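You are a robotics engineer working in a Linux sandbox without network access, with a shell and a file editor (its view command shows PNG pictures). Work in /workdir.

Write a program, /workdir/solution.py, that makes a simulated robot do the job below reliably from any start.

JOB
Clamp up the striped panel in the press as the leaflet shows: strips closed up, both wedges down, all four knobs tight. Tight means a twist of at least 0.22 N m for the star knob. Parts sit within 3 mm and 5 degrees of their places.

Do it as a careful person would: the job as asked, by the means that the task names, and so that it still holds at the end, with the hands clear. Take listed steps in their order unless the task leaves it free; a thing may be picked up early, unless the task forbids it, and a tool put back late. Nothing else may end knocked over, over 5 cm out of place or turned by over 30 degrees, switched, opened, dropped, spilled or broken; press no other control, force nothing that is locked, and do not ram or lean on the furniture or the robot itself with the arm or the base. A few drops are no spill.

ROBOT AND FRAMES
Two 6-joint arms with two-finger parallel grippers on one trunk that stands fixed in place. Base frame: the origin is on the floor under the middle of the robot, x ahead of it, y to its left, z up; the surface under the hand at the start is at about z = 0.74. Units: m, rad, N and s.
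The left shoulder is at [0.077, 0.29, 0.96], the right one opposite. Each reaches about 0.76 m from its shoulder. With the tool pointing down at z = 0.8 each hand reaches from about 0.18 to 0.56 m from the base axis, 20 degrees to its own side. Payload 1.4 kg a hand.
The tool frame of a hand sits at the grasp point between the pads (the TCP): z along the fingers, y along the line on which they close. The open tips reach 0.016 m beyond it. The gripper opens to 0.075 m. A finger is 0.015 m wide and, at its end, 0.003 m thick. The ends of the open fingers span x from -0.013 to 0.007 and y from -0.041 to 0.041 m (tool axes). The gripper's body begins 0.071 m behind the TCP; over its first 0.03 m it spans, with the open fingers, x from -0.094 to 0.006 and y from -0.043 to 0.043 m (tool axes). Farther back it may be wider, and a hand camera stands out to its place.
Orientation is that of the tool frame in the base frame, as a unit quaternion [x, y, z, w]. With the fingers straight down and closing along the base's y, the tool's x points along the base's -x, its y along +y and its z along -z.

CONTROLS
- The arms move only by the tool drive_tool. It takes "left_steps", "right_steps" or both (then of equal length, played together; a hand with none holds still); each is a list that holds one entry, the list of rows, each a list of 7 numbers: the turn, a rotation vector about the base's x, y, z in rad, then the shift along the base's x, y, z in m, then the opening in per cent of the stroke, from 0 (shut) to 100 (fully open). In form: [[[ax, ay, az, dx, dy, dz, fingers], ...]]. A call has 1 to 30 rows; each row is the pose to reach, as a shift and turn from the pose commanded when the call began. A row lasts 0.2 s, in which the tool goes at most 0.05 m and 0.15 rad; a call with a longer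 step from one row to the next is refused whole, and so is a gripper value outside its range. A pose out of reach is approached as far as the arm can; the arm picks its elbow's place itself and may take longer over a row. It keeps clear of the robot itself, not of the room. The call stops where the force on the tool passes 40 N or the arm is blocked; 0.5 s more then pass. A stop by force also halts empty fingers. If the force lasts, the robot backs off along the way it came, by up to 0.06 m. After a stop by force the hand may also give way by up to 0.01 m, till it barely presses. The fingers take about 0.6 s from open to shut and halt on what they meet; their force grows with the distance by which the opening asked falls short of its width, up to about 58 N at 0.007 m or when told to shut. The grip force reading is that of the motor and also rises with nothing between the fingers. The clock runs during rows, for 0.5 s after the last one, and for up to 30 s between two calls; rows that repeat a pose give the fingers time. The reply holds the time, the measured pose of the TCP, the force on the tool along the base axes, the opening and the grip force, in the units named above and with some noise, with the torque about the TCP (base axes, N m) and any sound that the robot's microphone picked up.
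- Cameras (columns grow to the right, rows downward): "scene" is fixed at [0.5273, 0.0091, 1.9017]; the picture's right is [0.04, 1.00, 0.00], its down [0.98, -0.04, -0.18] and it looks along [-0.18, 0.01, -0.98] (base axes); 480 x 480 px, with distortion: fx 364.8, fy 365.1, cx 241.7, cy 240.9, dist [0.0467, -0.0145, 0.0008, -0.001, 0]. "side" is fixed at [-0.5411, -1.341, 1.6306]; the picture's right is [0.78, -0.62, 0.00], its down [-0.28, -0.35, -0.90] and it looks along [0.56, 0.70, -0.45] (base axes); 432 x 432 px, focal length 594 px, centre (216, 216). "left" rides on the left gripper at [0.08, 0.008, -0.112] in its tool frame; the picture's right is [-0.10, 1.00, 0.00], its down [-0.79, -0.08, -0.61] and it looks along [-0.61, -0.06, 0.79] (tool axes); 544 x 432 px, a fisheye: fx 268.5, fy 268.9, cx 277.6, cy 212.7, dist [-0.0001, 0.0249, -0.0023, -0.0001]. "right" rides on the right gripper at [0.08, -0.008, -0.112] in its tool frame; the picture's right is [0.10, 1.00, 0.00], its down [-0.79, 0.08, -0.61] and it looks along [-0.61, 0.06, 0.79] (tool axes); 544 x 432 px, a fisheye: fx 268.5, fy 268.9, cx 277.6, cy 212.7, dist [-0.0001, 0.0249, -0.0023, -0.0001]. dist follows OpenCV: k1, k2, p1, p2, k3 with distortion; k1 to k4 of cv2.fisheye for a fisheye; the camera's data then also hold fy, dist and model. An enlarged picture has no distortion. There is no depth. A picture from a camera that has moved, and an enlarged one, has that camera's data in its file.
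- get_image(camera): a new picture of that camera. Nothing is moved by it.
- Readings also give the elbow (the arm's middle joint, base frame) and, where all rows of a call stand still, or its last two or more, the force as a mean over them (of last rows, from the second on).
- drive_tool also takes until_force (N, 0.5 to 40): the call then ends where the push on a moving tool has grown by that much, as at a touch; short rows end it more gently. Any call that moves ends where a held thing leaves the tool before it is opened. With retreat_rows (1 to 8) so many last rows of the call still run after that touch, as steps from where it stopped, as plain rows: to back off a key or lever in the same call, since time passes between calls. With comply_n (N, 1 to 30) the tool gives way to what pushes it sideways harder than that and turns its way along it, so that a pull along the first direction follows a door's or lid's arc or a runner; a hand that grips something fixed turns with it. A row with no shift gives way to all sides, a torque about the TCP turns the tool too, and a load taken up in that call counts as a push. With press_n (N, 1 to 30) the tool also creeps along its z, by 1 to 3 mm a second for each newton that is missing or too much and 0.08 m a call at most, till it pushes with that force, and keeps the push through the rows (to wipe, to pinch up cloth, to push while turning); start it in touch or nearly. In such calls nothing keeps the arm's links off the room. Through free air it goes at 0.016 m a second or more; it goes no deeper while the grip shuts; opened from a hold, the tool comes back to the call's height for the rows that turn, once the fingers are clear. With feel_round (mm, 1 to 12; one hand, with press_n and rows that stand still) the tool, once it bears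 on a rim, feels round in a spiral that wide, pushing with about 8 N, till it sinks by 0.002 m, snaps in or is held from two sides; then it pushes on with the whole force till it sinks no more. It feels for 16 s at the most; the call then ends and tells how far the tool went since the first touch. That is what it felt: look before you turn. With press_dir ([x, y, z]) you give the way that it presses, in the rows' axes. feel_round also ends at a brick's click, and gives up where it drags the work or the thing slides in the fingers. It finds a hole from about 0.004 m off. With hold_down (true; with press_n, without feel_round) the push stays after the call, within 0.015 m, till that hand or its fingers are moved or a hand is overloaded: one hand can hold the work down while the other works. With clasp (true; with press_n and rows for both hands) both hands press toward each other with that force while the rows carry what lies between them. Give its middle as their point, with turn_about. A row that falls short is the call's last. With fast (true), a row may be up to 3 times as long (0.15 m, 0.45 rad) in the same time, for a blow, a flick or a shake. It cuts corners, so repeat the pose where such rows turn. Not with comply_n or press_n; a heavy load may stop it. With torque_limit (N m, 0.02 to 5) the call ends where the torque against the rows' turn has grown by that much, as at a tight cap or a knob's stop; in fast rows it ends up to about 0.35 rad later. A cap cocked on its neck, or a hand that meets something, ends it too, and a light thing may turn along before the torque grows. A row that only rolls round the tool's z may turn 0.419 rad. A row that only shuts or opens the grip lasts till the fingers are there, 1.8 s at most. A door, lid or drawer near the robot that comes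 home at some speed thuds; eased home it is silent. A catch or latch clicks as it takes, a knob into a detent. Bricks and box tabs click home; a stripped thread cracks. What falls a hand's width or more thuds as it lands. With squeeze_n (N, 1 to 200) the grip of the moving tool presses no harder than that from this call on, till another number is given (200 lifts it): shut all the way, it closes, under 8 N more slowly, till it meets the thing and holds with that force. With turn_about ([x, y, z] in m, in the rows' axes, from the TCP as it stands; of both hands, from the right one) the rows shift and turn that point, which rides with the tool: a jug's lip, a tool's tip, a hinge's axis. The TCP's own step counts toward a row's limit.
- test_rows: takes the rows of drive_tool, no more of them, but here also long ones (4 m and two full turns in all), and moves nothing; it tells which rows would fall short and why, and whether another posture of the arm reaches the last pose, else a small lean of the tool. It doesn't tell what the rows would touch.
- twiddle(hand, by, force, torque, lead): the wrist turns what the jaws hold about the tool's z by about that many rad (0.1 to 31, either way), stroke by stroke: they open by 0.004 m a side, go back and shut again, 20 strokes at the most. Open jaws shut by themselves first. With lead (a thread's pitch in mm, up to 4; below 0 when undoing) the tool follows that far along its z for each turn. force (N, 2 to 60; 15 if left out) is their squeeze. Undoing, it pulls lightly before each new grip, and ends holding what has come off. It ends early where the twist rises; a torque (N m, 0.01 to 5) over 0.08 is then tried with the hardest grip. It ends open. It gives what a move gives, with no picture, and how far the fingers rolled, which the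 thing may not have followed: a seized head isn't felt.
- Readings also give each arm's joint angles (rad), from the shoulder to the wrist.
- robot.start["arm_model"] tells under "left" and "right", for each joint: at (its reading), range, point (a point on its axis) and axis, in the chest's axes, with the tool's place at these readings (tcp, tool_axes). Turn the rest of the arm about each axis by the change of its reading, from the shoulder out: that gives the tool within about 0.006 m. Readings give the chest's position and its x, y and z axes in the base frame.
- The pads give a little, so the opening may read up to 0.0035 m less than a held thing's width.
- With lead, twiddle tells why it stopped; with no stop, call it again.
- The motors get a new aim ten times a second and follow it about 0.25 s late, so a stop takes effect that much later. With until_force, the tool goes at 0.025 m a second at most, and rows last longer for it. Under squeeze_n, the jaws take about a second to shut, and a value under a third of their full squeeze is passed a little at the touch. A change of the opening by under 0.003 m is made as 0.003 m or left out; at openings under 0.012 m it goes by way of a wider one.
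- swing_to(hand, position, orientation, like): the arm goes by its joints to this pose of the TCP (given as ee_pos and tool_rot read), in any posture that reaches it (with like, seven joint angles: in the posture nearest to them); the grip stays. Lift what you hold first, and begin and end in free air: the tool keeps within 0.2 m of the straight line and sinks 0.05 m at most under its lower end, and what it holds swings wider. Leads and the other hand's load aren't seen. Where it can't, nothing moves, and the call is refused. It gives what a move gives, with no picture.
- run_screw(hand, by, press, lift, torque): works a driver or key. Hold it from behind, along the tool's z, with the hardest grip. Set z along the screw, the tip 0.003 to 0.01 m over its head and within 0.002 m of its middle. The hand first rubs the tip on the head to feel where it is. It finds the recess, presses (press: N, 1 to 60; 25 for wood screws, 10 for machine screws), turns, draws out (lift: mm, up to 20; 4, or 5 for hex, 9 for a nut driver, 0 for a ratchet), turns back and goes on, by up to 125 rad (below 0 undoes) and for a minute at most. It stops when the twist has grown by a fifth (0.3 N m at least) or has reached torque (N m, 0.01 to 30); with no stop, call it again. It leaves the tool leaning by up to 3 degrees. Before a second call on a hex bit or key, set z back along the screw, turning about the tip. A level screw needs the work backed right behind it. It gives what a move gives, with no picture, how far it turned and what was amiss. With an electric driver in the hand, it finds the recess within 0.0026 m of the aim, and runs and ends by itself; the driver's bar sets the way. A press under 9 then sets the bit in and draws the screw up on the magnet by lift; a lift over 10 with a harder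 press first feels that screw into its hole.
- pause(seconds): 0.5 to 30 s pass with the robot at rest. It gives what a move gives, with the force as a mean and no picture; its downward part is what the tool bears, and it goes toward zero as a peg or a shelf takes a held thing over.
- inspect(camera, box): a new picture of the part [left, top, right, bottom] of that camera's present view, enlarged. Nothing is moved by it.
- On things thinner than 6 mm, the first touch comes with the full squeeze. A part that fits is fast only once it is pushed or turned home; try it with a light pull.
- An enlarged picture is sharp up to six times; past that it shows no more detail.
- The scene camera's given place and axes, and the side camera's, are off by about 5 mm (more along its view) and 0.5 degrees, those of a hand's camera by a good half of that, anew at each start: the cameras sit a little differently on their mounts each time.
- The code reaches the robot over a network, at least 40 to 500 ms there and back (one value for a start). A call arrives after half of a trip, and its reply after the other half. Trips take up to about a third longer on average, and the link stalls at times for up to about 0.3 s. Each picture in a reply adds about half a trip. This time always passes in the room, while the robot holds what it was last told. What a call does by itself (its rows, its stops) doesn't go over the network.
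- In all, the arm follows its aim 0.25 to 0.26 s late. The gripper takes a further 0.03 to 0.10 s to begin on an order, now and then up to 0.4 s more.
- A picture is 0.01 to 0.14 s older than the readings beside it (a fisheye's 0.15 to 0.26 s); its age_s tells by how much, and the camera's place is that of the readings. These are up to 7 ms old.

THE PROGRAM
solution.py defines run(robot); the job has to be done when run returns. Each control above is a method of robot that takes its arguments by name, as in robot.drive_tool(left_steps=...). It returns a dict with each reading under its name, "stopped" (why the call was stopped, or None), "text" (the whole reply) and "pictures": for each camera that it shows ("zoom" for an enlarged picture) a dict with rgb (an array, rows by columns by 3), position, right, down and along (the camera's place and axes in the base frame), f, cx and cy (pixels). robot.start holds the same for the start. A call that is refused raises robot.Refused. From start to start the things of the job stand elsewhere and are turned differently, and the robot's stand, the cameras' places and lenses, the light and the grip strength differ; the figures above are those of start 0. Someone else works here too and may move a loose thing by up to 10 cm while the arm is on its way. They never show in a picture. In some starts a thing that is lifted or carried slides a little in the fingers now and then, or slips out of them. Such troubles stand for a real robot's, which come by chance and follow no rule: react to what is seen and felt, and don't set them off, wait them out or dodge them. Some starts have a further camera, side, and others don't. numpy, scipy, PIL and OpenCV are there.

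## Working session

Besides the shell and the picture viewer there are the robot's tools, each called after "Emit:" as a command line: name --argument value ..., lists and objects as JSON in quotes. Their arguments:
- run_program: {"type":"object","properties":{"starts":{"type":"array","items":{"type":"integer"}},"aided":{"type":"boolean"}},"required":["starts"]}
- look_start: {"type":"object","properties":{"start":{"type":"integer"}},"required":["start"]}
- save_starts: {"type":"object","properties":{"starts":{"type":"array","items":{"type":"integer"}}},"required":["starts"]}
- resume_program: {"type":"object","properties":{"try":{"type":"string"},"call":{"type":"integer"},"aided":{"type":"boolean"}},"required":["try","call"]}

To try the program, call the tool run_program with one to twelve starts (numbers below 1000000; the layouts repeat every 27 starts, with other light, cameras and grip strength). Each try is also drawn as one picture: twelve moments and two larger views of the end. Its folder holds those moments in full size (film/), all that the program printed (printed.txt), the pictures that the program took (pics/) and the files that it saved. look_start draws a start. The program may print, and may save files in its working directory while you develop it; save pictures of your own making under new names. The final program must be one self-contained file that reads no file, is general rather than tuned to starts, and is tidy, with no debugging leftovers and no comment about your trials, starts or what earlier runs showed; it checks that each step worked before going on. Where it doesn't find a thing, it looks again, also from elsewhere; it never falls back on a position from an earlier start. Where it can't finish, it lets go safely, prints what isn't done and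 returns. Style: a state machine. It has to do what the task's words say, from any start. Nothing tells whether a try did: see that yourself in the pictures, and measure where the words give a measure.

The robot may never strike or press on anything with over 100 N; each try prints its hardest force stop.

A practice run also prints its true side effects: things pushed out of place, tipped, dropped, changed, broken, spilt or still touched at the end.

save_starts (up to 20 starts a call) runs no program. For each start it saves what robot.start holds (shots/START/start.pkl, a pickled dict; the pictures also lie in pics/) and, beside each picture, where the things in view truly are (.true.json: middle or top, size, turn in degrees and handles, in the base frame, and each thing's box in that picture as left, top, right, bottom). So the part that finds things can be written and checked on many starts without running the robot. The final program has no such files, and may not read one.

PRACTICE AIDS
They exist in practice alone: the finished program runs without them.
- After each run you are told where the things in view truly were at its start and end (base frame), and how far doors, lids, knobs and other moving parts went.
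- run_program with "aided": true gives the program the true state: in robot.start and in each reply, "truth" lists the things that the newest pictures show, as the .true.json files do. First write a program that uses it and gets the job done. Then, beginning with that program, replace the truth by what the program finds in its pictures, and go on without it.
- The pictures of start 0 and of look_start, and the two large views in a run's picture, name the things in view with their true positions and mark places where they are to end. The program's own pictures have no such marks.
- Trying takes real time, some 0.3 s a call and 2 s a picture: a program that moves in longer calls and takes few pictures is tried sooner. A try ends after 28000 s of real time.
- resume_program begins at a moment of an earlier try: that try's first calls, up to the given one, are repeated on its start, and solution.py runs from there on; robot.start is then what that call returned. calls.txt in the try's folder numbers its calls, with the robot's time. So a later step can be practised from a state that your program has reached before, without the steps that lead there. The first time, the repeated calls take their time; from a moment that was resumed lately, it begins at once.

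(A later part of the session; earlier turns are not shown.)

```bash
cd /workdir; grep -n "" runs/052_start266/notes.txt | cut -c1-260 | grep -v "guess\|search" | sed -n '/STATE LAY_STRIP 110/,/STATE LAY_STRIP 136/p'; ls runs/052_start266/pics | head -120 | tr '\n' ' '; sed -n 108,126p runs/052_start266/calls.txt | cut -c1-260
```

```text
194:STATE LAY_STRIP 110 169.5
195:FETCH narrow ash right lean 0.15  cost 0 0 [ 0.39 -0.16  0.74] 0.0 direct
196:move left 22 dq [-4.87 -4.78  0.69 -8.23 -0.6  -2.88] dp [-0.61  1.63 -0.01] F [0.3 2.4 1.9] [-0.05  0.07  0.  ] w 0.05
197:move right 21 dq [ 0.75 -0.94  2.42  2.77  0.15 -1.49] dp [-1.43 -0.49 -0.14] F [ 0.6 -0.1  2. ] [0.02 0.05 0.04] w 0.042
198:look right agree 0.9122 cam [-0.91  0.4  -1.55 -3.83  1.08  2.11] [('press', 701, 0.88, 0.0), ('narrow ash', 136, 0.96, 0.53), ('narrow walnut', 189, 0.89, 0.85), ('wide walnut', 203, 0.9, 0.89), ('bar', 173, 0.98, 0.79), ('bar', 181, 0.95, 0.72), ('wide a
199:  pic 25
200:pick narrow ash seen off [ 0.33  0.02  0.    0.    0.   -0.87] 0.74
201:move right 4 dq [ 0.69  0.15  0.87  0.37 -0.11  0.78] dp [-0.54  0.06 -0.19] F [2.8 1.5 0.1] [-0.09  0.02 -0.02] w 0.042
202:move right 2 dq [-1.07  5.76  1.3   3.78 -2.59 -4.38] dp [-2.39 -1.21 -1.94] F [0.2 1.3 0.9] [-0.09  0.03 -0.01] w 0.042
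203:move right 2 dq [-1.3   2.51 -1.22  7.47  0.96  0.5 ] dp [-1.37 -1.25 -0.52] F [ 0.3 -0.1 -1.4] [ 0.06 -0.03  0.01] w 0.042
204:gripped narrow ash 0.0252 0.026 off [-2.32  0.33 -1.39]
205:move right 3 dq [-0.    4.53 -6.39  2.52  0.   -0.  ] dp [ 1.07  0.49 -0.22] F [-0.4 -0.9 -3.2] [ 0.04 -0.04  0.04] w 0.0252
206:look right agree 0.9115 cam [ 0.04 -0.25 -0.22 -0.85  0.94  0.05] [('press', 639, 0.9, 0.0), ('narrow walnut', 221, 0.82, 0.72), ('wide walnut', 228, 0.89, 0.79), ('bar', 165, 0.99, 0.92), ('bar', 177, 0.95, 0.76), ('wide ash', 68, 0.99, 0.98), ('narrow as
207:  pic 26
208:  grasp change [ -0.15  -0.    -1.25  -2.66 -10.19  -3.95]
209:CALL 123 drive_tool ['stopped in row 5 (right hand): the held thing left the tool; the commanded pose is now the measured one']
210:TROUBLE the right arm stopped: stopped in row 5 (right hand): the held thing left the tool; the commanded pose is now the measured one
211:STATE RECOVER 123 192.3
212:STATE SURVEY 125 192.3
213:move right 20 dq [-3.01 -7.47  3.31 -8.17 -0.43 -5.02] dp [-0.55 -0.97  0.07] F [ 1.2 -2.9  3. ] [ 0.1   0.05 -0.06] w 0.0
274:SURVEY [('press', 0), ('leaflet', 0), ('bar', 1.9), ('wide ash', 1.9), ('bar', 1.9), ('wide walnut', 1.9), ('narrow ash', 1.9), ('narrow walnut', 1.8), ('narrow ash', 1.2), ('knob', 1.8), ('knob', 1.7), ('knob', 1.7), ('knob', 1.5), ('wedge', 2.0), ('wedge
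275:MISSING [] 
276:STATE LAY_STRIP 136 197.8
000_left.json 000_left.png 000_right.json 000_right.png 000_scene.json 000_scene.png 000_side.json 000_side.png 003_scene.json 003_scene.png 004_zoom.json 004_zoom.png 005_zoom.json 005_zoom.png 006_zoom.json 006_zoom.png 007_zoom.json 007_zoom.png 008_zoom.json 008_zoom.png 009_zoom.json 009_zoom.png 010_zoom.json 010_zoom.png 011_zoom.json 011_zoom.png 012_zoom.json 012_zoom.png 017_left.json 017_left.png 021_left.json 021_left.png 025_left.json 025_left.png 026_zoom.json 026_zoom.png 034_right.json 034_right.png 038_right.json 038_right.png 042_right.json 042_right.png 050_left.json 050_left.png 051_zoom.json 051_zoom.png 054_left.json 054_left.png 055_zoom.json 055_zoom.png 059_left.json 059_left.png 066_left.json 066_left.png 071_left.json 071_left.png 074_left.json 074_left.png 080_left.json 080_left.png 084_left.json 084_left.png 090_left.json 090_left.png 096_left.json 096_left.png 099_left.json 099_left.png 103_left.json 103_left.png 109_left.json 109_left.png 113_left.json 113_left.png 118_left.json 118_left.png 122_left.json 122_left.png 128_left.json 128_left.png 131_left.json 131_left.png 137_right.json 137_right.png 145_right.json 145_right.png 147_right.json 147_right.png 148_scene.json 148_scene.png 151_scene.json 151_scene.png 152_zoom.json 152_zoom.png 153_zoom.json 153_zoom.png 154_zoom.json 154_zoom.png 155_zoom.json 155_zoom.png 156_zoom.json 156_zoom.png 157_zoom.json 157_zoom.png 158_zoom.json 158_zoom.png 159_zoom.json 159_zoom.png 163_left.json 163_left.png 169_left.json 169_left.png 173_left.json 173_left.png 178_left.json 178_left.png 182_left.json 182_left.png 187_left.json 187_left.png 108 168.4 s drive_tool
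109 169.5 s pause
110 169.5 s get_image
111 176.5 s drive_tool
112 177.3 s swing_to
113 182.3 s drive_tool
114 183.3 s pause
115 183.4 s get_image
116 185.1 s drive_tool
117 186.0 s drive_tool
118 187.0 s drive_tool
119 187.9 s drive_tool
120 189.1 s drive_tool
121 190.2 s pause
122 190.2 s get_image
123 192.3 s drive_tool
124 192.3 s get_image
125 192.4 s get_image
126 197.1 s drive_tool
```

View /workdir/runs/052_start266/m041.jpg

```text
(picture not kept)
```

```bash
cd /workdir; cat src/0_doc.txt; cat src/a_base.py
```

```text
"""Clamp up the striped panel in the press.

The scene camera finds the press and the loose parts. The hands' cameras then match the parts' edges to
measure each part before it is taken, in the fingers, and at its place; the same matches teach each arm
where its readings are wrong. A state machine (Job) lays and closes up the strips, sets and taps down the
wedges, lays the bars, and starts, runs down and tightens the knobs. After any trouble it puts down what
it holds, surveys the bench again and goes on with the first step that is not yet done.
"""

from contextlib import suppress
from enum import Enum, auto
from itertools import islice, product

import cv2
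import numpy as np
from scipy.spatial import ConvexHull
from scipy.spatial.transform import Rotation

cv2.setNumThreads(1)
np.set_printoptions(precision=2, suppress=True, linewidth=220)  #D
def note(*a): print(*[round(float(x), 4) if isinstance(x, (float, np.floating)) else x for x in a], file=open("notes.txt", "a"))  #D

# ---------------------------------------------------------------- geometry

X, Y, Z = np.eye(3)
BENCH = 0.74


def rot(v):
    return cv2.Rodrigues(np.asarray(v, float))[0]


def rotvec(R):
    return Rotation.from_matrix(R).as_rotvec()


def wrap(a, period=2 * np.pi):
    return (a + period / 2) % period - period / 2


def skew(v):
    return np.array([[0, -v[2], v[1]], [v[2], 0, -v[0]], [-v[1], v[0], 0]])


def unit(v):
    return v / np.linalg.norm(v, axis=-1, keepdims=True)


class Pose:
    """A rigid placement; `a @ b` chains two, `a(points)` maps points."""

    def __init__(self, p=(0, 0, 0), R=np.eye(3)):
        self.p, self.R = np.array(p, float), np.array(R, float)

    @staticmethod
    def flat(x, y, z, yaw=0.0):
        return Pose((x, y, z), rot(Z * yaw))

    def __matmul__(self, other):
        return Pose(self.p + self.R @ other.p, self.R @ other.R)

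    def __call__(self, points):
        return np.asarray(points, float) @ self.R.T + self.p

    @property
    def inv(self):
        return Pose(-self.R.T @ self.p, self.R.T)

    @property
    def yaw(self):
        return np.arctan2(self.R[1, 0], self.R[0, 0])

    @property
    def tilt(self):
        return np.arccos(np.clip(self.R[2, 2], -1, 1))

    def shifted(self, d):
        return Pose(self.p + d, self.R)

    def nudged(self, twist, pivot=None):
        """Shift by twist[:3] and turn by twist[3:] about the pivot, in the outer frame's axes."""
        pivot = self.p if pivot is None else pivot
        M = rot(twist[3:])
        return Pose(pivot + M @ (self.p - pivot) + twist[:3], M @ self.R)

    @staticmethod
    def of(twist):
        return Pose(twist[:3], rot(twist[3:]))

    def twist_to(self, other):
        return np.r_[other.p - self.p, rotvec(other.R @ self.R.T)]


def tool_axes(heading, lean=0.0):
    """Jaws level and across the heading; the fingers lean from straight down toward the heading."""
    return rot(Z * heading) @ rot(-Y * lean) @ np.diag([-1.0, 1.0, -1.0])


# ---------------------------------------------------------------- shapes

BOX_EDGES = [(0, 1), (2, 3), (4, 5), (6, 7), (0, 2), (1, 3), (4, 6), (5, 7), (0, 4), (1, 5), (2, 6), (3, 7)]


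def box(x0, x1, y0, y1, z0, z1):
    return np.array([[x, y, z] for x in (x0, x1) for y in (y0, y1) for z in (z0, z1)], float)


def ring(x, y, z, r, n=16):
    a = np.arange(n) * 2 * np.pi / n
    return np.c_[x + r * np.cos(a), y + r * np.sin(a), np.full(n, z)]


def post(x, y, r, z0, z1):
    return np.r_[ring(x, y, z0, r, 10), ring(x, y, z1, r, 10)]


def faces(corners):
    """The planes (normal, offset) round the convex solid with these corners."""
    return np.unique(np.round(ConvexHull(corners).equations, 7), axis=0)


def depth_in(points, solid):
    """Positive inside the solid, negative outside."""
    return -(points @ solid[:, :3].T + solid[:, 3]).max(-1)


def line_samples(a, b, step):
    a, d = np.asarray(a, float), np.subtract(b, a)
    n = max(2, int(np.linalg.norm(d) / step))
    return a + np.outer((np.arange(n) + 0.5) / n, d), np.tile(unit(d), (n, 1))


def loop_samples(points):
    return points, unit(np.roll(points, -1, 0) - np.roll(points, 1, 0))


class Shape:
    """Convex solids, and points with tangents on the edges that a camera can see; rims show only in outline."""

    def __init__(self, boxes=(), curves=(), studs=(), solids=(), rims=(), step=0.004):
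        self.studs, self.rims = studs, rims
        self.solids = [faces(corners) for corners in boxes]
        parts = [self._real(*line_samples(c[a], c[b], step)) for c in boxes for a, b in BOX_EDGES] + list(curves)
        self.P, self.T = (np.concatenate(x) for x in zip(*parts))
        others = [post(x, y, r * 0.97, z0, z1) for x, y, r, z0, z1 in studs] + list(solids)
        self.solids += [faces(corners) for corners in others]
        self.pieces = list(boxes) + others
        self.corners = np.concatenate(self.pieces)
        self.skin = np.concatenate([self.corners, self.P] + [P for P, _ in rims])
        self.low, self.high = self.corners.min(0), self.corners.max(0)
        self.middle = (self.low + self.high) / 2
        self.radius = np.linalg.norm(self.corners - self.middle, axis=1).max()

    def _real(self, P, T):
        """Drop edge points that lie inside the union of the boxes or on a flat part of its skin."""
        u = unit(np.cross(T, [0.36, 0.48, 0.8]))
        a = (np.arange(16) * np.pi / 8 + 0.1)[:, None, None]
        around = P + 3e-4 * (np.cos(a) * u + np.sin(a) * np.cross(T, u))
        filled = np.any([depth_in(around, s) > 0 for s in self.solids], 0).sum(0)
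        keep = (np.abs(filled - 8) > 1) & (filled < 15)
        return P[keep], T[keep]

    def edges(self, eye):
        """The fixed edges and the outlines of the round studs as seen from the eye."""
        parts = [(self.P, self.T)]
        for P, T in self.rims:
            outline = ~self.hides(P, 2 * P - eye)
            parts.append((P[outline], T[outline]))
        for x, y, r, z0, z1 in self.studs:
            toward = np.arctan2(eye[1] - y, eye[0] - x)
            half = np.arccos(r / max(np.hypot(eye[0] - x, eye[1] - y), 1.01 * r))
            for a in (toward - half, toward + half):
                u, v = x + r * np.cos(a), y + r * np.sin(a)
                parts.append(line_samples((u, v, z0), (u, v, z1), 0.0025))
        return tuple(np.concatenate(x) for x in zip(*parts))

    def gap(self, points, beyond):
        """About how near the points come to this shape; anything over `beyond` is not told apart."""
        points = points[np.all((points > self.low - beyond) & (points < self.high + beyond), 1)]
        return min(beyond, *(-depth_in(points, s).max() for s in self.solids)) if len(points) else beyond

    def hides(self, points, eye):
        """Which of the points this shape covers from the eye (all in its own frame)."""
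        D = eye - points
        along = np.clip(((self.middle - points) * D).sum(1) / (D * D).sum(1), 0, 1)
        near = np.flatnonzero(np.linalg.norm(points + along[:, None] * D - self.middle, axis=1) < self.radius)
        covered = np.zeros(len(points), bool)
        for solid in self.solids if len(near) else ():
            if np.any(depth_in(eye, solid) > 0):
                continue
            height = points[near] @ solid[:, :3].T + solid[:, 3] + 1e-4
            slope = D[near] @ solid[:, :3].T
            slope[np.abs(slope) < 1e-12] = 1e-12
            t = -height / slope
            covered[near] |= np.where(slope < 0, t, 0).max(1).clip(0) < np.where(slope > 0, t, 1).min(1).clip(None, 1)
        return covered


def gap_between(shape, other, pose, beyond):
    """About how near another shape, at that pose in this one's frame, comes to it."""
    middle = pose(other.middle)
    if np.linalg.norm(middle - np.clip(middle, shape.low, shape.high)) > other.radius + beyond:
        return beyond
    return min(shape.gap(pose(other.skin), beyond), other.gap(pose.inv(shape.skin), beyond))


# The press's frame: origin on the bench amid the studs, x toward the fence.
RUNNER_TOP, PANEL_TOP, BAR_TOP, STUD_TOP = 0.032, 0.050, 0.070, 0.084
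FENCE_X, RAIL_END_X, RAIL_Y = 0.1085, -0.084, 0.1212
STUD_X, STUD_Y, SLOT_Y = 0.1213, 0.0551, 0.1002
STRIP_HALF, STRIP_HEIGHT, TONGUE = 0.120, 0.018, 0.004


def press_shape():
    boxes = [box(-0.1362, 0.1360, -0.1422, 0.1422, 0, 0.012), box(FENCE_X, 0.1345, -0.1362, 0.1362, 0.012, 0.047)]
    curves, studs = [], []
    for s in (-1, 1):
        block = box(-0.1343, -0.1030, s * 0.0821, s * 0.1182, 0.012, 0.0472)
        block[[5, 7], 0] = -0.1085
        boxes += [block,
                  box(RAIL_END_X, FENCE_X, s * RAIL_Y, s * 0.1362, 0.012, 0.041),
                  box(-0.1103, FENCE_X, s * STUD_Y - 0.013, s * STUD_Y + 0.013, 0.012, RUNNER_TOP),
                  box(-0.1343, -0.1103, s * STUD_Y - 0.013, s * STUD_Y + 0.013, 0.012, 0.047)]
        for e in (-1, 1):
            studs.append((e * STUD_X, s * STUD_Y, 0.004, 0.047, STUD_TOP - 0.001))
            curves += [loop_samples(ring(e * STUD_X, s * STUD_Y, STUD_TOP, 0.003, 8)),
                       loop_samples(ring(e * 0.0902, s * 0.0221, 0.01201, 0.0038, 8))]
    return Shape(boxes, curves, studs)


def strip_shape(width, tongues=False):
    """Along x, standing on z = 0; the width is that of the top face."""
    boxes = [box(-STRIP_HALF, STRIP_HALF, -width / 2, width / 2, 0, STRIP_HEIGHT)]
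    if tongues:
        boxes.append(box(-STRIP_HALF, STRIP_HALF, -width / 2 - TONGUE, width / 2 + TONGUE, 0.006, 0.012))
    return Shape(boxes)


def bar_shape():
    holes = [loop_samples(ring(e * STUD_X, 0, 0.02001, 0.005, 14)) for e in (-1, 1)]
    return Shape([box(-0.136, 0.136, -0.013, 0.013, 0, 0.020)], holes)


def wedge_shape():
    """The upright face looks along +x, the sloping one along -x."""
    body = box(-0.0135, 0.0135, -0.015, 0.015, 0, 0.045)
    body[[0, 2], 0] = -0.0065
    return Shape([body], step=0.002)


def knob_shape():
    """A lobe points along x."""
    a = np.arange(42) * np.pi / 21
    r = 0.0175 + 0.0013 * np.cos(6 * a)
    stars = [np.c_[r * np.cos(a), r * np.sin(a), np.full(len(a), z)] for z in (0.0105, 0.0203)]
    return Shape(curves=[loop_samples(ring(0, 0, 0.02201, r, n)) for r, n in ((0.00624, 24), (0.0043, 20))],
                 rims=[loop_samples(c) for c in stars + [ring(0, 0, 0.02201, 0.0161, 30), ring(0, 0, 0, 0.010, 32)]],
                 studs=[(0, 0, 0.010, 0, 0.0105)], solids=[post(0, 0, 0.0165, 0.0105, 0.0219)])


def leaflet_shape():
    """The sheet's foot lies along y; it leans back toward +x on its stand."""
    sheet = np.array([[0, -0.209, 0.004], [0, 0.209, 0.004], [0.15, 0.209, 0.268], [0.15, -0.209, 0.268]])
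    return Shape(curves=[line_samples(a, b, 0.006) for a, b in zip(sheet, np.roll(sheet, 1, 0))],
                 solids=[np.r_[sheet, box(0, 0.193, -0.209, 0.209, 0, 0.001)]])


SHAPES = {"press": press_shape(), "leaflet": leaflet_shape(), "wide ash": strip_shape(0.036), "narrow ash": strip_shape(0.026),
          "wide walnut": strip_shape(0.028, True), "narrow walnut": strip_shape(0.020, True),
          "bar": bar_shape(), "wedge": wedge_shape(), "knob": knob_shape()}


# ---------------------------------------------------------------- pictures

class View:
    """One picture with its lens; points are given in the camera's own frame."""

    def __init__(self, picture):
        u, _, v = np.linalg.svd(np.array([picture["right"], picture["down"], picture["along"]], float).T)
        self.given = Pose(picture["position"], u @ v)
        self.rgb = np.asarray(picture["rgb"])
        self.focal = np.array([picture["f"], picture.get("fy", picture["f"])], float)
        self.centre = np.array([picture["cx"], picture["cy"]], float)
        self.dist = np.array(picture.get("dist", np.zeros(5)), float)
        self.fisheye = picture.get("model") == "fisheye"
        self.size = np.array(self.rgb.shape[1::-1])
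        self._smooth = self._maps = None

    def pixels(self, C):
        k, xy = self.dist, C[..., :2]
        if self.fisheye:
            r = np.linalg.norm(xy, axis=-1)
            t = np.arctan2(r, C[..., 2])
            s = t * t
            n = xy * (t * (1 + s * (k[0] + s * (k[1] + s * (k[2] + s * k[3])))) / np.maximum(r, 1e-9))[..., None]
        else:
            n = xy / np.maximum(C[..., 2:], 1e-4)
            s = np.minimum((n * n).sum(-1, keepdims=True), 2)
            n = n * (1 + s * (k[0] + s * (k[1] + s * k[4])) + 2 * (n @ k[[3, 2]])[..., None]) + s * k[[3, 2]]
        return n * self.focal + self.centre

    def shows(self, C, margin=4):
        uv = self.pixels(C)
        inside = (C[..., 2] > 0.03) & np.all((uv > margin) & (uv < self.size - 1 - margin), -1)
        return inside & (np.linalg.norm(uv - self.centre, axis=-1) < 1.1 * self.focal[0]) if self.fisheye else inside

    def gradient(self, C):
        """Pixels per metre of a point's motion: N x 2 x 3."""
        uv = self.pixels(C)
        return np.stack([(self.pixels(C + 1e-5 * e) - uv) / 1e-5 for e in (X, Y, Z)], -1)

    @property
    def smooth(self):
        if self._smooth is None:
            self._smooth = cv2.GaussianBlur(np.sqrt(self.rgb.astype(np.float32) + 8) * 16, (0, 0), 0.7)
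        return self._smooth

    @property
    def edge_maps(self):
        """For each of eight normal directions, the distance to the nearest edge that has it."""
        if self._maps is None:
            image = cv2.GaussianBlur(self.smooth, (0, 0), 0.8)
            gx, gy = cv2.Sobel(image, -1, 1, 0), cv2.Sobel(image, -1, 0, 1)
            size = np.hypot(gx, gy)
            best = size.argmax(2)[..., None]
            gx, gy = (np.take_along_axis(g, best, 2)[..., 0] for g in (gx, gy))
            low = max(12.0, 3.0 * np.percentile(size.max(2), 30))
            edge = cv2.Canny(gx.astype(np.int16), gy.astype(np.int16), low, 1.8 * low, L2gradient=True) > 0
            direction = np.arctan2(gy, gx) * 8 / np.pi
            self._maps = np.stack([cv2.distanceTransform(
                np.uint8(~(edge & (np.abs(wrap(direction - k, 8)) < 1.1))), cv2.DIST_L2, 3) for k in range(8)])
        return self._maps

    def edge_peaks(self, uv, normal, reach, keep=3):
        """Offsets and strengths of the clearest colour steps along each normal."""
        s = np.arange(-reach - 1.5, reach + 1.51, 0.5)
        along = np.c_[-normal[:, 1], normal[:, 0]]
        profile = 0
        for side in (-1.5, 0, 1.5):
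            g = ((uv + side * along)[:, None] + s[:, None] * normal[:, None]).astype(np.float32)
            profile = profile + cv2.remap(self.smooth, g[..., 0], g[..., 1], cv2.INTER_CUBIC, borderMode=cv2.BORDER_REPLICATE)
        step = np.linalg.norm(profile[:, 2:] - profile[:, :-2], axis=2) / 5.2
        a, b, c = step[:, :-2], step[:, 1:-1], step[:, 2:]
        strength = np.where((b > a) & (b >= c) & (b > 2.5), b, 0)
        offset = s[2:-2] + np.clip(0.25 * (a - c) / np.minimum(a - 2 * b + c, -1e-6), -0.5, 0.5)
        order = np.argsort(-strength, 1)[:, :keep]
        return np.take_along_axis(offset, order, 1), np.take_along_axis(strength, order, 1)
```

```bash
cd /workdir; cat src/e_survey.py; ls; ls tmp | tr '\n' ' '
```

```text
# ---------------------------------------------------------------- surveying the bench

WEIGHT = {"wide ash": 1.0, "narrow ash": 0.65, "wide walnut": 0.8, "narrow walnut": 0.6, "bar": 1.0, "wedge": 0.2, "knob": 0.2}
COUNT = {"wide ash": 2, "narrow ash": 2, "wide walnut": 1, "narrow walnut": 2, "bar": 2, "wedge": 2, "knob": 4}
CELL = 0.002
# Each wood against the mat, in logarithms: its brightness, its red over green and its green over blue.
WOODS = {"ash": (0.84, 0.22, 0.06), "walnut": (0.03, 0.40, 0.04), "bar": (0.53, 0.36, 0.25)}


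# The tilts toward +x, each after a spin, at which a toppled part comes to rest.
TOPPLED = {"wedge": [(np.pi / 2, 0), (1.416, np.pi), (np.pi / 2, np.pi / 2), (np.pi / 2, -np.pi / 2), (np.pi, 0)],
           "knob": [(np.pi / 4, np.pi / 6), (np.pi / 2, np.pi / 6), (np.pi, np.pi / 6)]}


def grounded(shape, R):
    """The pose with that turn in which the shape lies on z = 0, centred over the origin."""
    return Pose(-(R @ shape.middle) * [1, 1, 0] - (shape.skin @ R[2]).min() * Z, R)


RESTS = {kind: [Pose()] + [grounded(SHAPES[kind], rot(tilt * Y) @ rot(spin * Z)) for tilt, spin in TOPPLED.get(kind, ())] for kind in WEIGHT}


def all_round(place, rests, turns=8):
    """Poses on the level place for each of the rests, turned every way."""
    return [Pose.flat(*place, 2 * np.pi * k / turns) @ rest for rest in rests for k in range(turns)]


class Thing:
    def __init__(self, kind, pose, shape=None):
        self.kind, self.pose, self.shape, self.weight = kind, pose, shape or SHAPES[kind], WEIGHT.get(kind, 0)
        self.sighted = self.oriented = self.settled = False
        self.misses, self.stud, self.turned, self.twist, self.drag = 0, None, 0.0, 0.0, []

    @property
    def doubt(self):
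        """How far off its pose may be; less once a hand's camera has sighted it."""
        return lying(0.001, 0.0003 / self.shape.radius + 0.003) * (1 if self.sighted else 2.5) if self.weight else FIXED

    @property
    def middle(self):
        return self.pose(self.shape.middle)

    @property
    def rest(self):
        """How the thing lies: its pose in a level frame under it."""
        return min(RESTS[self.kind], key=lambda rest: (self.pose @ rest.inv).tilt)

    @property
    def toppled(self):
        return self.rest.tilt > 0

    @property
    def place(self):
        return (self.pose @ self.rest.inv).p

    @property
    def off_bench(self):
        return self.place[2] > BENCH + 0.006

    def holds(self, points):
        return np.any([depth_in(self.pose.inv(points), solid) > 0 for solid in self.shape.solids], 0)

    def gap(self, shape, pose, beyond):
        """How near another shape at that pose comes to this thing."""
        return gap_between(self.shape, shape, self.pose.inv @ pose, beyond)


def grid(reach_x, reach_y, step):
    return np.array([[x, y, 0] for x in np.arange(-reach_x, reach_x, step) for y in np.arange(-reach_y, reach_y, step)])


def sweep(view, camera, shape, poses, shifts):
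    """The one of the poses, with the one of the shifts, at which the shape's edges best meet those in the picture."""
    best = (-1, None)
    for pose in poses:
        eye = pose.inv(camera.p)
        P, T = shape.edges(eye)
        keep = np.flatnonzero(~shape.hides(P, eye))
        keep = keep[::len(keep) // 150 + 1]
        C = camera.inv(pose(P[keep]))
        tangent = np.einsum("nij,nj->ni", view.gradient(C), T[keep] @ pose.R.T @ camera.R)
        facing = np.round(np.arctan2(tangent[:, 0], -tangent[:, 1]) * 8 / np.pi).astype(int) % 8
        uv = np.round(view.pixels(C + (shifts @ camera.R)[:, None])).astype(int).clip(0, view.size - 1)
        score = np.exp(-view.edge_maps[facing, uv[..., 1], uv[..., 0]] ** 2 / 3).mean(1)
        best = max(best, (score.max(), pose.shifted(shifts[score.argmax()])), key=lambda e: e[0])
    return best[1]


def prism(outline, height):
    """An upright solid on the bench over the outline."""
    foot = outline * [1, 1, 0] + BENCH * Z
    return Shape(curves=[line_samples(a + height * Z, b + height * Z, 0.01) for a, b in zip(foot, np.roll(foot, 1, 0))],
                 solids=[np.r_[foot, foot + height * Z]])


def blur(image, sigma):
    return cv2.GaussianBlur(np.float32(image), (0, 0), sigma)


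class Plan:
    """The scene camera's pictures, redrawn from straight above at one height and sorted by colour against the mat."""

    def __init__(self, views, camera, corner, height):
        self.camera, self.corner, self.level = camera, corner, BENCH + height
        rows, columns = np.mgrid[:750, :1220]
        C = camera.inv(self.place(rows / 2 - 0.25, columns / 2 - 0.25))
        image = np.zeros(C.shape, np.float32)
        for view in views:
            uv, shown = np.float32(view.pixels(C)), view.shows(C, 1)
            image[shown] = cv2.remap(view.rgb, uv[..., 0], uv[..., 1], cv2.INTER_LINEAR)[shown]
        self.fine = np.log(image[..., :2].mean(-1) + 20)
        image = np.log(cv2.resize(image, None, fx=0.5, fy=0.5, interpolation=cv2.INTER_AREA) + 6)
        red = image[..., 0] - image[..., 1]
        mat = np.abs(red - np.percentile(red, 25)) < 0.12
        for _ in range(2):
            usual = blur(image * mat[..., None], 20) / (blur(mat, 20)[..., None] + 1e-9)
            self.colour = np.where(blur(mat, 20)[..., None] > 1e-4, image - usual, 1)
            red = self.colour[..., 0] - self.colour[..., 1]
            mat &= (np.abs(red) < 0.1) & (np.abs(self.colour[..., 1]) < 0.35)
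        bright = self.colour[..., 1]
        foreign = np.maximum(np.clip((red - 0.09) / 0.12, 0, 1), np.clip((bright - 0.35) / 0.15, 0, 1))
        traits = np.stack([bright, red, self.colour[..., 1] - self.colour[..., 2]], -1)
        likeness = np.array([1 / (1 + (((traits - wood) / [0.15, 0.1, 0.06]) ** 2).sum(-1)) ** 3 for wood in WOODS.values()])
        self.tones = dict(zip(WOODS, foreign * likeness / likeness.sum(0)), any=foreign)
        self.tones["wedge"] = foreign - self.tones["walnut"]
        self.tones["knob"] = np.maximum(foreign, np.clip(-bright / 0.3, 0, 1))
        _, labels, stats, _ = cv2.connectedComponentsWithStats(cv2.erode(np.uint8(mat), np.ones((3, 3))))
        large = np.flatnonzero(stats[1:, cv2.CC_STAT_AREA] > 3000) + 1
        outline = cv2.boxPoints(cv2.minAreaRect(np.argwhere(np.isin(labels, large))[:, ::-1].astype(np.int32)))
        self.outline = self.place(*outline.T[::-1])
        self.mat = cv2.fillConvexPoly(np.zeros(mat.shape, np.uint8), np.int32(np.round(outline)), 1) > 0
        self.known = np.zeros(mat.shape, bool)

    def place(self, row, column):
        return np.stack(np.broadcast_arrays(self.corner[0] + row * CELL, self.corner[1] + column * CELL, self.level), -1)

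    def shadow(self, shape, pose, grow=0):
        """The cells that a shape covers, as the camera sees it."""
        mask = np.zeros(self.mat.shape, np.uint8)
        for piece in shape.pieces:
            ray = pose(piece) - self.camera.p
            cells = ((self.camera.p + ray * (self.level - self.camera.p[2]) / ray[:, 2:])[:, :2] - self.corner) / CELL
            cv2.fillConvexPoly(mask, cv2.convexHull(np.int32(np.round(cells[:, ::-1] * 16))), 1, shift=4)
        return cv2.dilate(mask, cv2.getStructuringElement(cv2.MORPH_ELLIPSE, (2 * grow + 1,) * 2)) > 0

    def contrast(self, tone):
        """Positive on that tone, negative off it, and zero off the mat or under what is already known."""
        area = 0.4 * self.mat + 0.6 * cv2.dilate(np.uint8(self.mat), np.ones((19, 19)))
        return np.float32((2 * self.tones[tone] - 1) * area * ~self.known)

    def fills(self, thing):
        """How well the thing's shadow stands out from the mat, with bare mat all round."""
        inner, outer = (self.shadow(thing.shape, thing.pose, grow) for grow in (0, 3))
        own = self.contrast(thing.kind.split()[-1])
        filled, around = np.maximum(own, self.contrast("any"))[inner], np.minimum(own, self.contrast("any"))[outer & ~inner]
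        return (filled.sum() / (len(filled) + 1) - around.sum() / (len(around) + 1)) / 2

    def rods(self, tone, length):
        """Poses at which a rod of that length and tone seems to lie."""
        contrast, n = self.contrast(tone), int(length / CELL) - 2 | 1
        best, yaws = np.full(contrast.shape, -1, np.float32), np.zeros(contrast.shape)
        for yaw in np.arange(0, 180, 2):
            turn = cv2.getRotationMatrix2D((305, 187), -float(yaw), 1) + [[0, 0, 55], [0, 0, 173]]
            turned = cv2.warpAffine(contrast, turn, (720, 720))
            body, ends = cv2.blur(turned, (11, n)), cv2.blur(turned, (9, 5))
            sides = cv2.blur(turned, (3, n))
            score = (body - 0.15 * (np.roll(ends, n // 2 + 8, 0) + np.roll(ends, -n // 2 - 7, 0))
                     - 0.1 * (np.roll(sides, 13, 1) + np.roll(sides, -13, 1)))
            score = cv2.warpAffine(cv2.blur(score, (5, 5)), turn, contrast.shape[::-1], flags=cv2.WARP_INVERSE_MAP | cv2.INTER_LINEAR)
            yaws[score > best] = np.radians(yaw)
            best = np.maximum(best, score)
        return [Pose.flat(*self.place(*at)[:2], BENCH, yaws[at]) for at in self.peaks(best, 0.4, 10)]

    def lumps(self, tone, radius):
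        """Places at which a round lump of that size and tone seems to lie."""
        r = np.hypot(*np.mgrid[-20:21, -20:21]) * CELL
        inside, around = r < radius, (r > radius + 0.011) & (r < radius + 0.02)
        score = cv2.filter2D(self.contrast(tone), -1, inside / inside.sum() - 0.7 * around / around.sum())
        return [np.r_[self.place(*at)[:2], BENCH] for at in self.peaks(score, 0.6, 5)]

    def rings(self):
        """Places of a bright ring with a dark eye, as on a knob."""
        r = np.hypot(*np.mgrid[-13:14, -13:14])
        eye, bright, dark = (cv2.filter2D(self.fine, -1, zone / zone.sum()) for zone in (r < 3.3, (r > 4.4) & (r < 6), (r > 8) & (r < 13)))
        score = np.minimum(bright - eye, bright - dark) * np.kron(self.contrast("any") != 0, np.ones((2, 2)))
        places = [self.place(row / 2 - 0.25, column / 2 - 0.25) for row, column in self.peaks(score, 0.2, 8)]
        return [Pose.flat(*(place + 0.0035 * (self.camera.p - place))[:2], BENCH) for place in places]

    def strangers(self):
        """The outlines of whatever lies on the mat and is not yet known."""
        free = cv2.erode(np.uint8(self.mat & ~self.known), np.ones((7, 7)), borderValue=1)
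        blobs = cv2.morphologyEx(np.uint8(self.tones["any"] > 0.5) * free, cv2.MORPH_OPEN, np.ones((5, 5)))
        return [self.place(*cv2.convexHull(contour)[:, 0].T[::-1])
                for contour in cv2.findContours(blobs, cv2.RETR_EXTERNAL, cv2.CHAIN_APPROX_SIMPLE)[0] if cv2.contourArea(contour) > 40]

    @staticmethod
    def peaks(score, least, most):
        cells = np.argwhere((score > least) & (score >= cv2.dilate(score, np.ones((11, 11)))))
        return sorted(map(tuple, cells), key=lambda at: -score[at])[:most]


class Survey:
    """Finds the things on the bench with the scene camera."""

    def __init__(self, robot):
        self.robot, self.camera, self.views, self.mat = robot, None, [], None

    def photograph(self, press=None):
        """Take the whole picture and enlargements of the bench round the press, which is found first if need be."""
        whole = View(self.robot.get_image(camera="scene")["pictures"]["scene"])
        self.views, camera = [whole], self.camera or whole.given
        guesses = [Pose.flat(0.5, 0, BENCH, yaw) for yaw in np.radians(np.arange(-15, 16, 3))]
        pose = press.pose if press else sweep(whole, camera, SHAPES["press"], guesses, grid(0.2, 0.25, 0.005))
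        for x in (-0.26, 0.05):
            for y in (-0.64, -0.345, -0.05, 0.245):
                uv = whole.pixels(camera.inv(box(x, x + 0.31, y, y + 0.295, 0, 0.02) + pose.p))
                low, high = np.clip(uv.min(0) - 2, 0, whole.size), np.clip(uv.max(0) + 2, 0, whole.size)
                if (high - low).min() > 20:
                    self.views.append(View(self.robot.inspect(camera="scene", box=[int(a) for a in (*low, *high)])["pictures"]["zoom"]))
        return pose

    def find_press(self):
        press = Item(SHAPES["press"], self.photograph(), lying(0.004, 0.02))
        match = Match(self.views, self.views[0].given, 0.012 * np.eye(6)[:, 2:3], [press]).search()
        if press.agree < 0.6:
            raise Trouble("the press is not in view")
        self.camera = match.camera
        return Thing("press", press.pose)

    def fit(self, kind, pose, spread, others):
        """The thing of that kind that fits best near the pose, and the share of its edges that is seen there."""
        item = Item(SHAPES[kind], pose, spread)
        near = [Item(other.shape, other.pose, measured=False) for other in others if other.gap(item.shape, pose, 0.1) < 0.1]
        Match(self.views, self.camera, FIXED, [item] + near).search(2, 240)
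        return Thing(kind, item.pose), item.quality * min(item.seen / 30, 1)

    def find_leaflet(self, press):
        guesses = [Pose.flat(*press.pose((0.24, 0, 0)), yaw) for yaw in np.radians(np.arange(-30, 31, 2))]
        pose = sweep(self.views[0], self.camera, SHAPES["leaflet"], guesses, grid(0.12, 0.28, 0.005))
        item = Item(SHAPES["leaflet"], pose, lying(0.004, 0.02))
        Match(self.views[:1], self.camera, FIXED, [item]).search()
        return [Thing("leaflet", item.pose)] if item.agree > 0.5 else []

    def find_loose(self, press, placed):
        """The leaflet, the parts that are not yet in the press, and whatever else stands on the mat."""
        found = self.find_leaflet(press)
        plan = Plan(self.views, self.camera, press.pose.p[:2] - [0.27, 0.66], 0.018)
        for thing in [press] + placed + found:
            plan.known |= plan.shadow(thing.shape, thing.pose, 2)
        taken = np.zeros(plan.known.shape, bool)

        def wanted(kind):
            return sum(other.kind == kind for other in found + placed) < COUNT[kind]

        def standing(kind):
            if kind == "knob":
                return [(kind, pose, lying(0.0015, 0.3)) for pose in plan.rings()]
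            return [(kind, pose, lying(0.003, 0.2)) for place in plan.lumps(kind, 0.014)
                    for pose in all_round(place + 0.015 * (self.camera.p - place) * [1, 1, 0], [Pose()])]

        def toppled(kind):
            places = plan.lumps(kind, 0.014) + [pose.p for pose in plan.rings() if kind == "knob"]
            return [(kind, pose, lying(0.004, 0.2)) for place in places for pose in all_round(place, RESTS[kind][1:])]

        def choose(guesses, least):
            rated = []
            for kind, pose, spread in guesses:
                thing, agree = self.fit(kind, pose, spread, [press] + found)
                rated.append((agree + plan.fills(thing) - 0.1 * thing.toppled, thing))
                note("  guess", kind, thing.pose.p[:2] * 1e3, round(np.degrees(thing.pose.yaw)), round(agree, 2), round(plan.fills(thing), 2))  #D
            for quality, thing in sorted(rated, key=lambda e: -e[0]):
                if quality > least and wanted(thing.kind) and taken[plan.shadow(thing.shape, thing.pose)].mean() < 0.4:
                    found.append(thing)
                    thing.quality = quality  #D
                    taken[plan.shadow(thing.shape, thing.pose)] = True
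                    plan.known |= plan.shadow(thing.shape, thing.pose, 1)

        choose([(kind, pose, lying(0.004, 0.015)) for wood in WOODS for pose in plan.rods(wood, 0.272 if wood == "bar" else 0.24)
                for kind in COUNT if kind.endswith(wood) and wanted(kind)], 1.0)
        for kind in ("knob", "wedge"):
            choose(standing(kind), 1.5)
        choose([guess for kind in TOPPLED if wanted(kind) for guess in standing(kind) + toppled(kind)], 1.0)
        self.plan = plan  #D
        self.mat = faces(np.r_[plan.outline - Z, plan.outline + Z])
        return found + [Thing("stranger", Pose(), prism(outline, 0.12)) for outline in plan.strangers()]
__pycache__
build.sh
core.py
dev.py
exp_hand.py
final.py
final.sh
freeze.sh
frozen
lib.py
mkfinal.py
nk.sh
nt.sh
ov.py
pics
plot.py
runs
shots
solution.py
src
start0
tmp
tools_m.py
tr.sh
vis.py
a.jpg a.png a1.py a2.py a3.py a4.py a5.py a6.py a7.py a8.py a9.py all0.png all1.png all2.png b.jpg b.png b1.py b2.py b3.py b4.py b5.py b6.py c1.py c2.py camsa.pkl camsb.pkl exp_top.py f.png f1.py f2.py f2a.txt f2b.txt f3.py f4.py f5.py f6.py f7.py fit1.py fit2.py fit3.py g1.py g2.py geo.pkl geo2.pkl halt.txt k1.py k2.py k3.py k4.py k5.py k6.py k7.py k8.py k9.py keep.npy l2.png l23.png lead.py leaf.pkl lf.py main_dev.py main_exp.py mounts.pkl o.txt o1 o2 off.py p1.py p2.py plans.txt presspos.pkl r1.py s0.png s1.py s2.py s3.py s3a.txt s3b.txt s4.py s5.py s6.py s7.py s8.py src_v1 src_v2 src_v3 src_v4 sub.py t1.py v.jpg v.png views.pkl w1.py w2.py w3.py world8.pkl z.png z2.png 
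```

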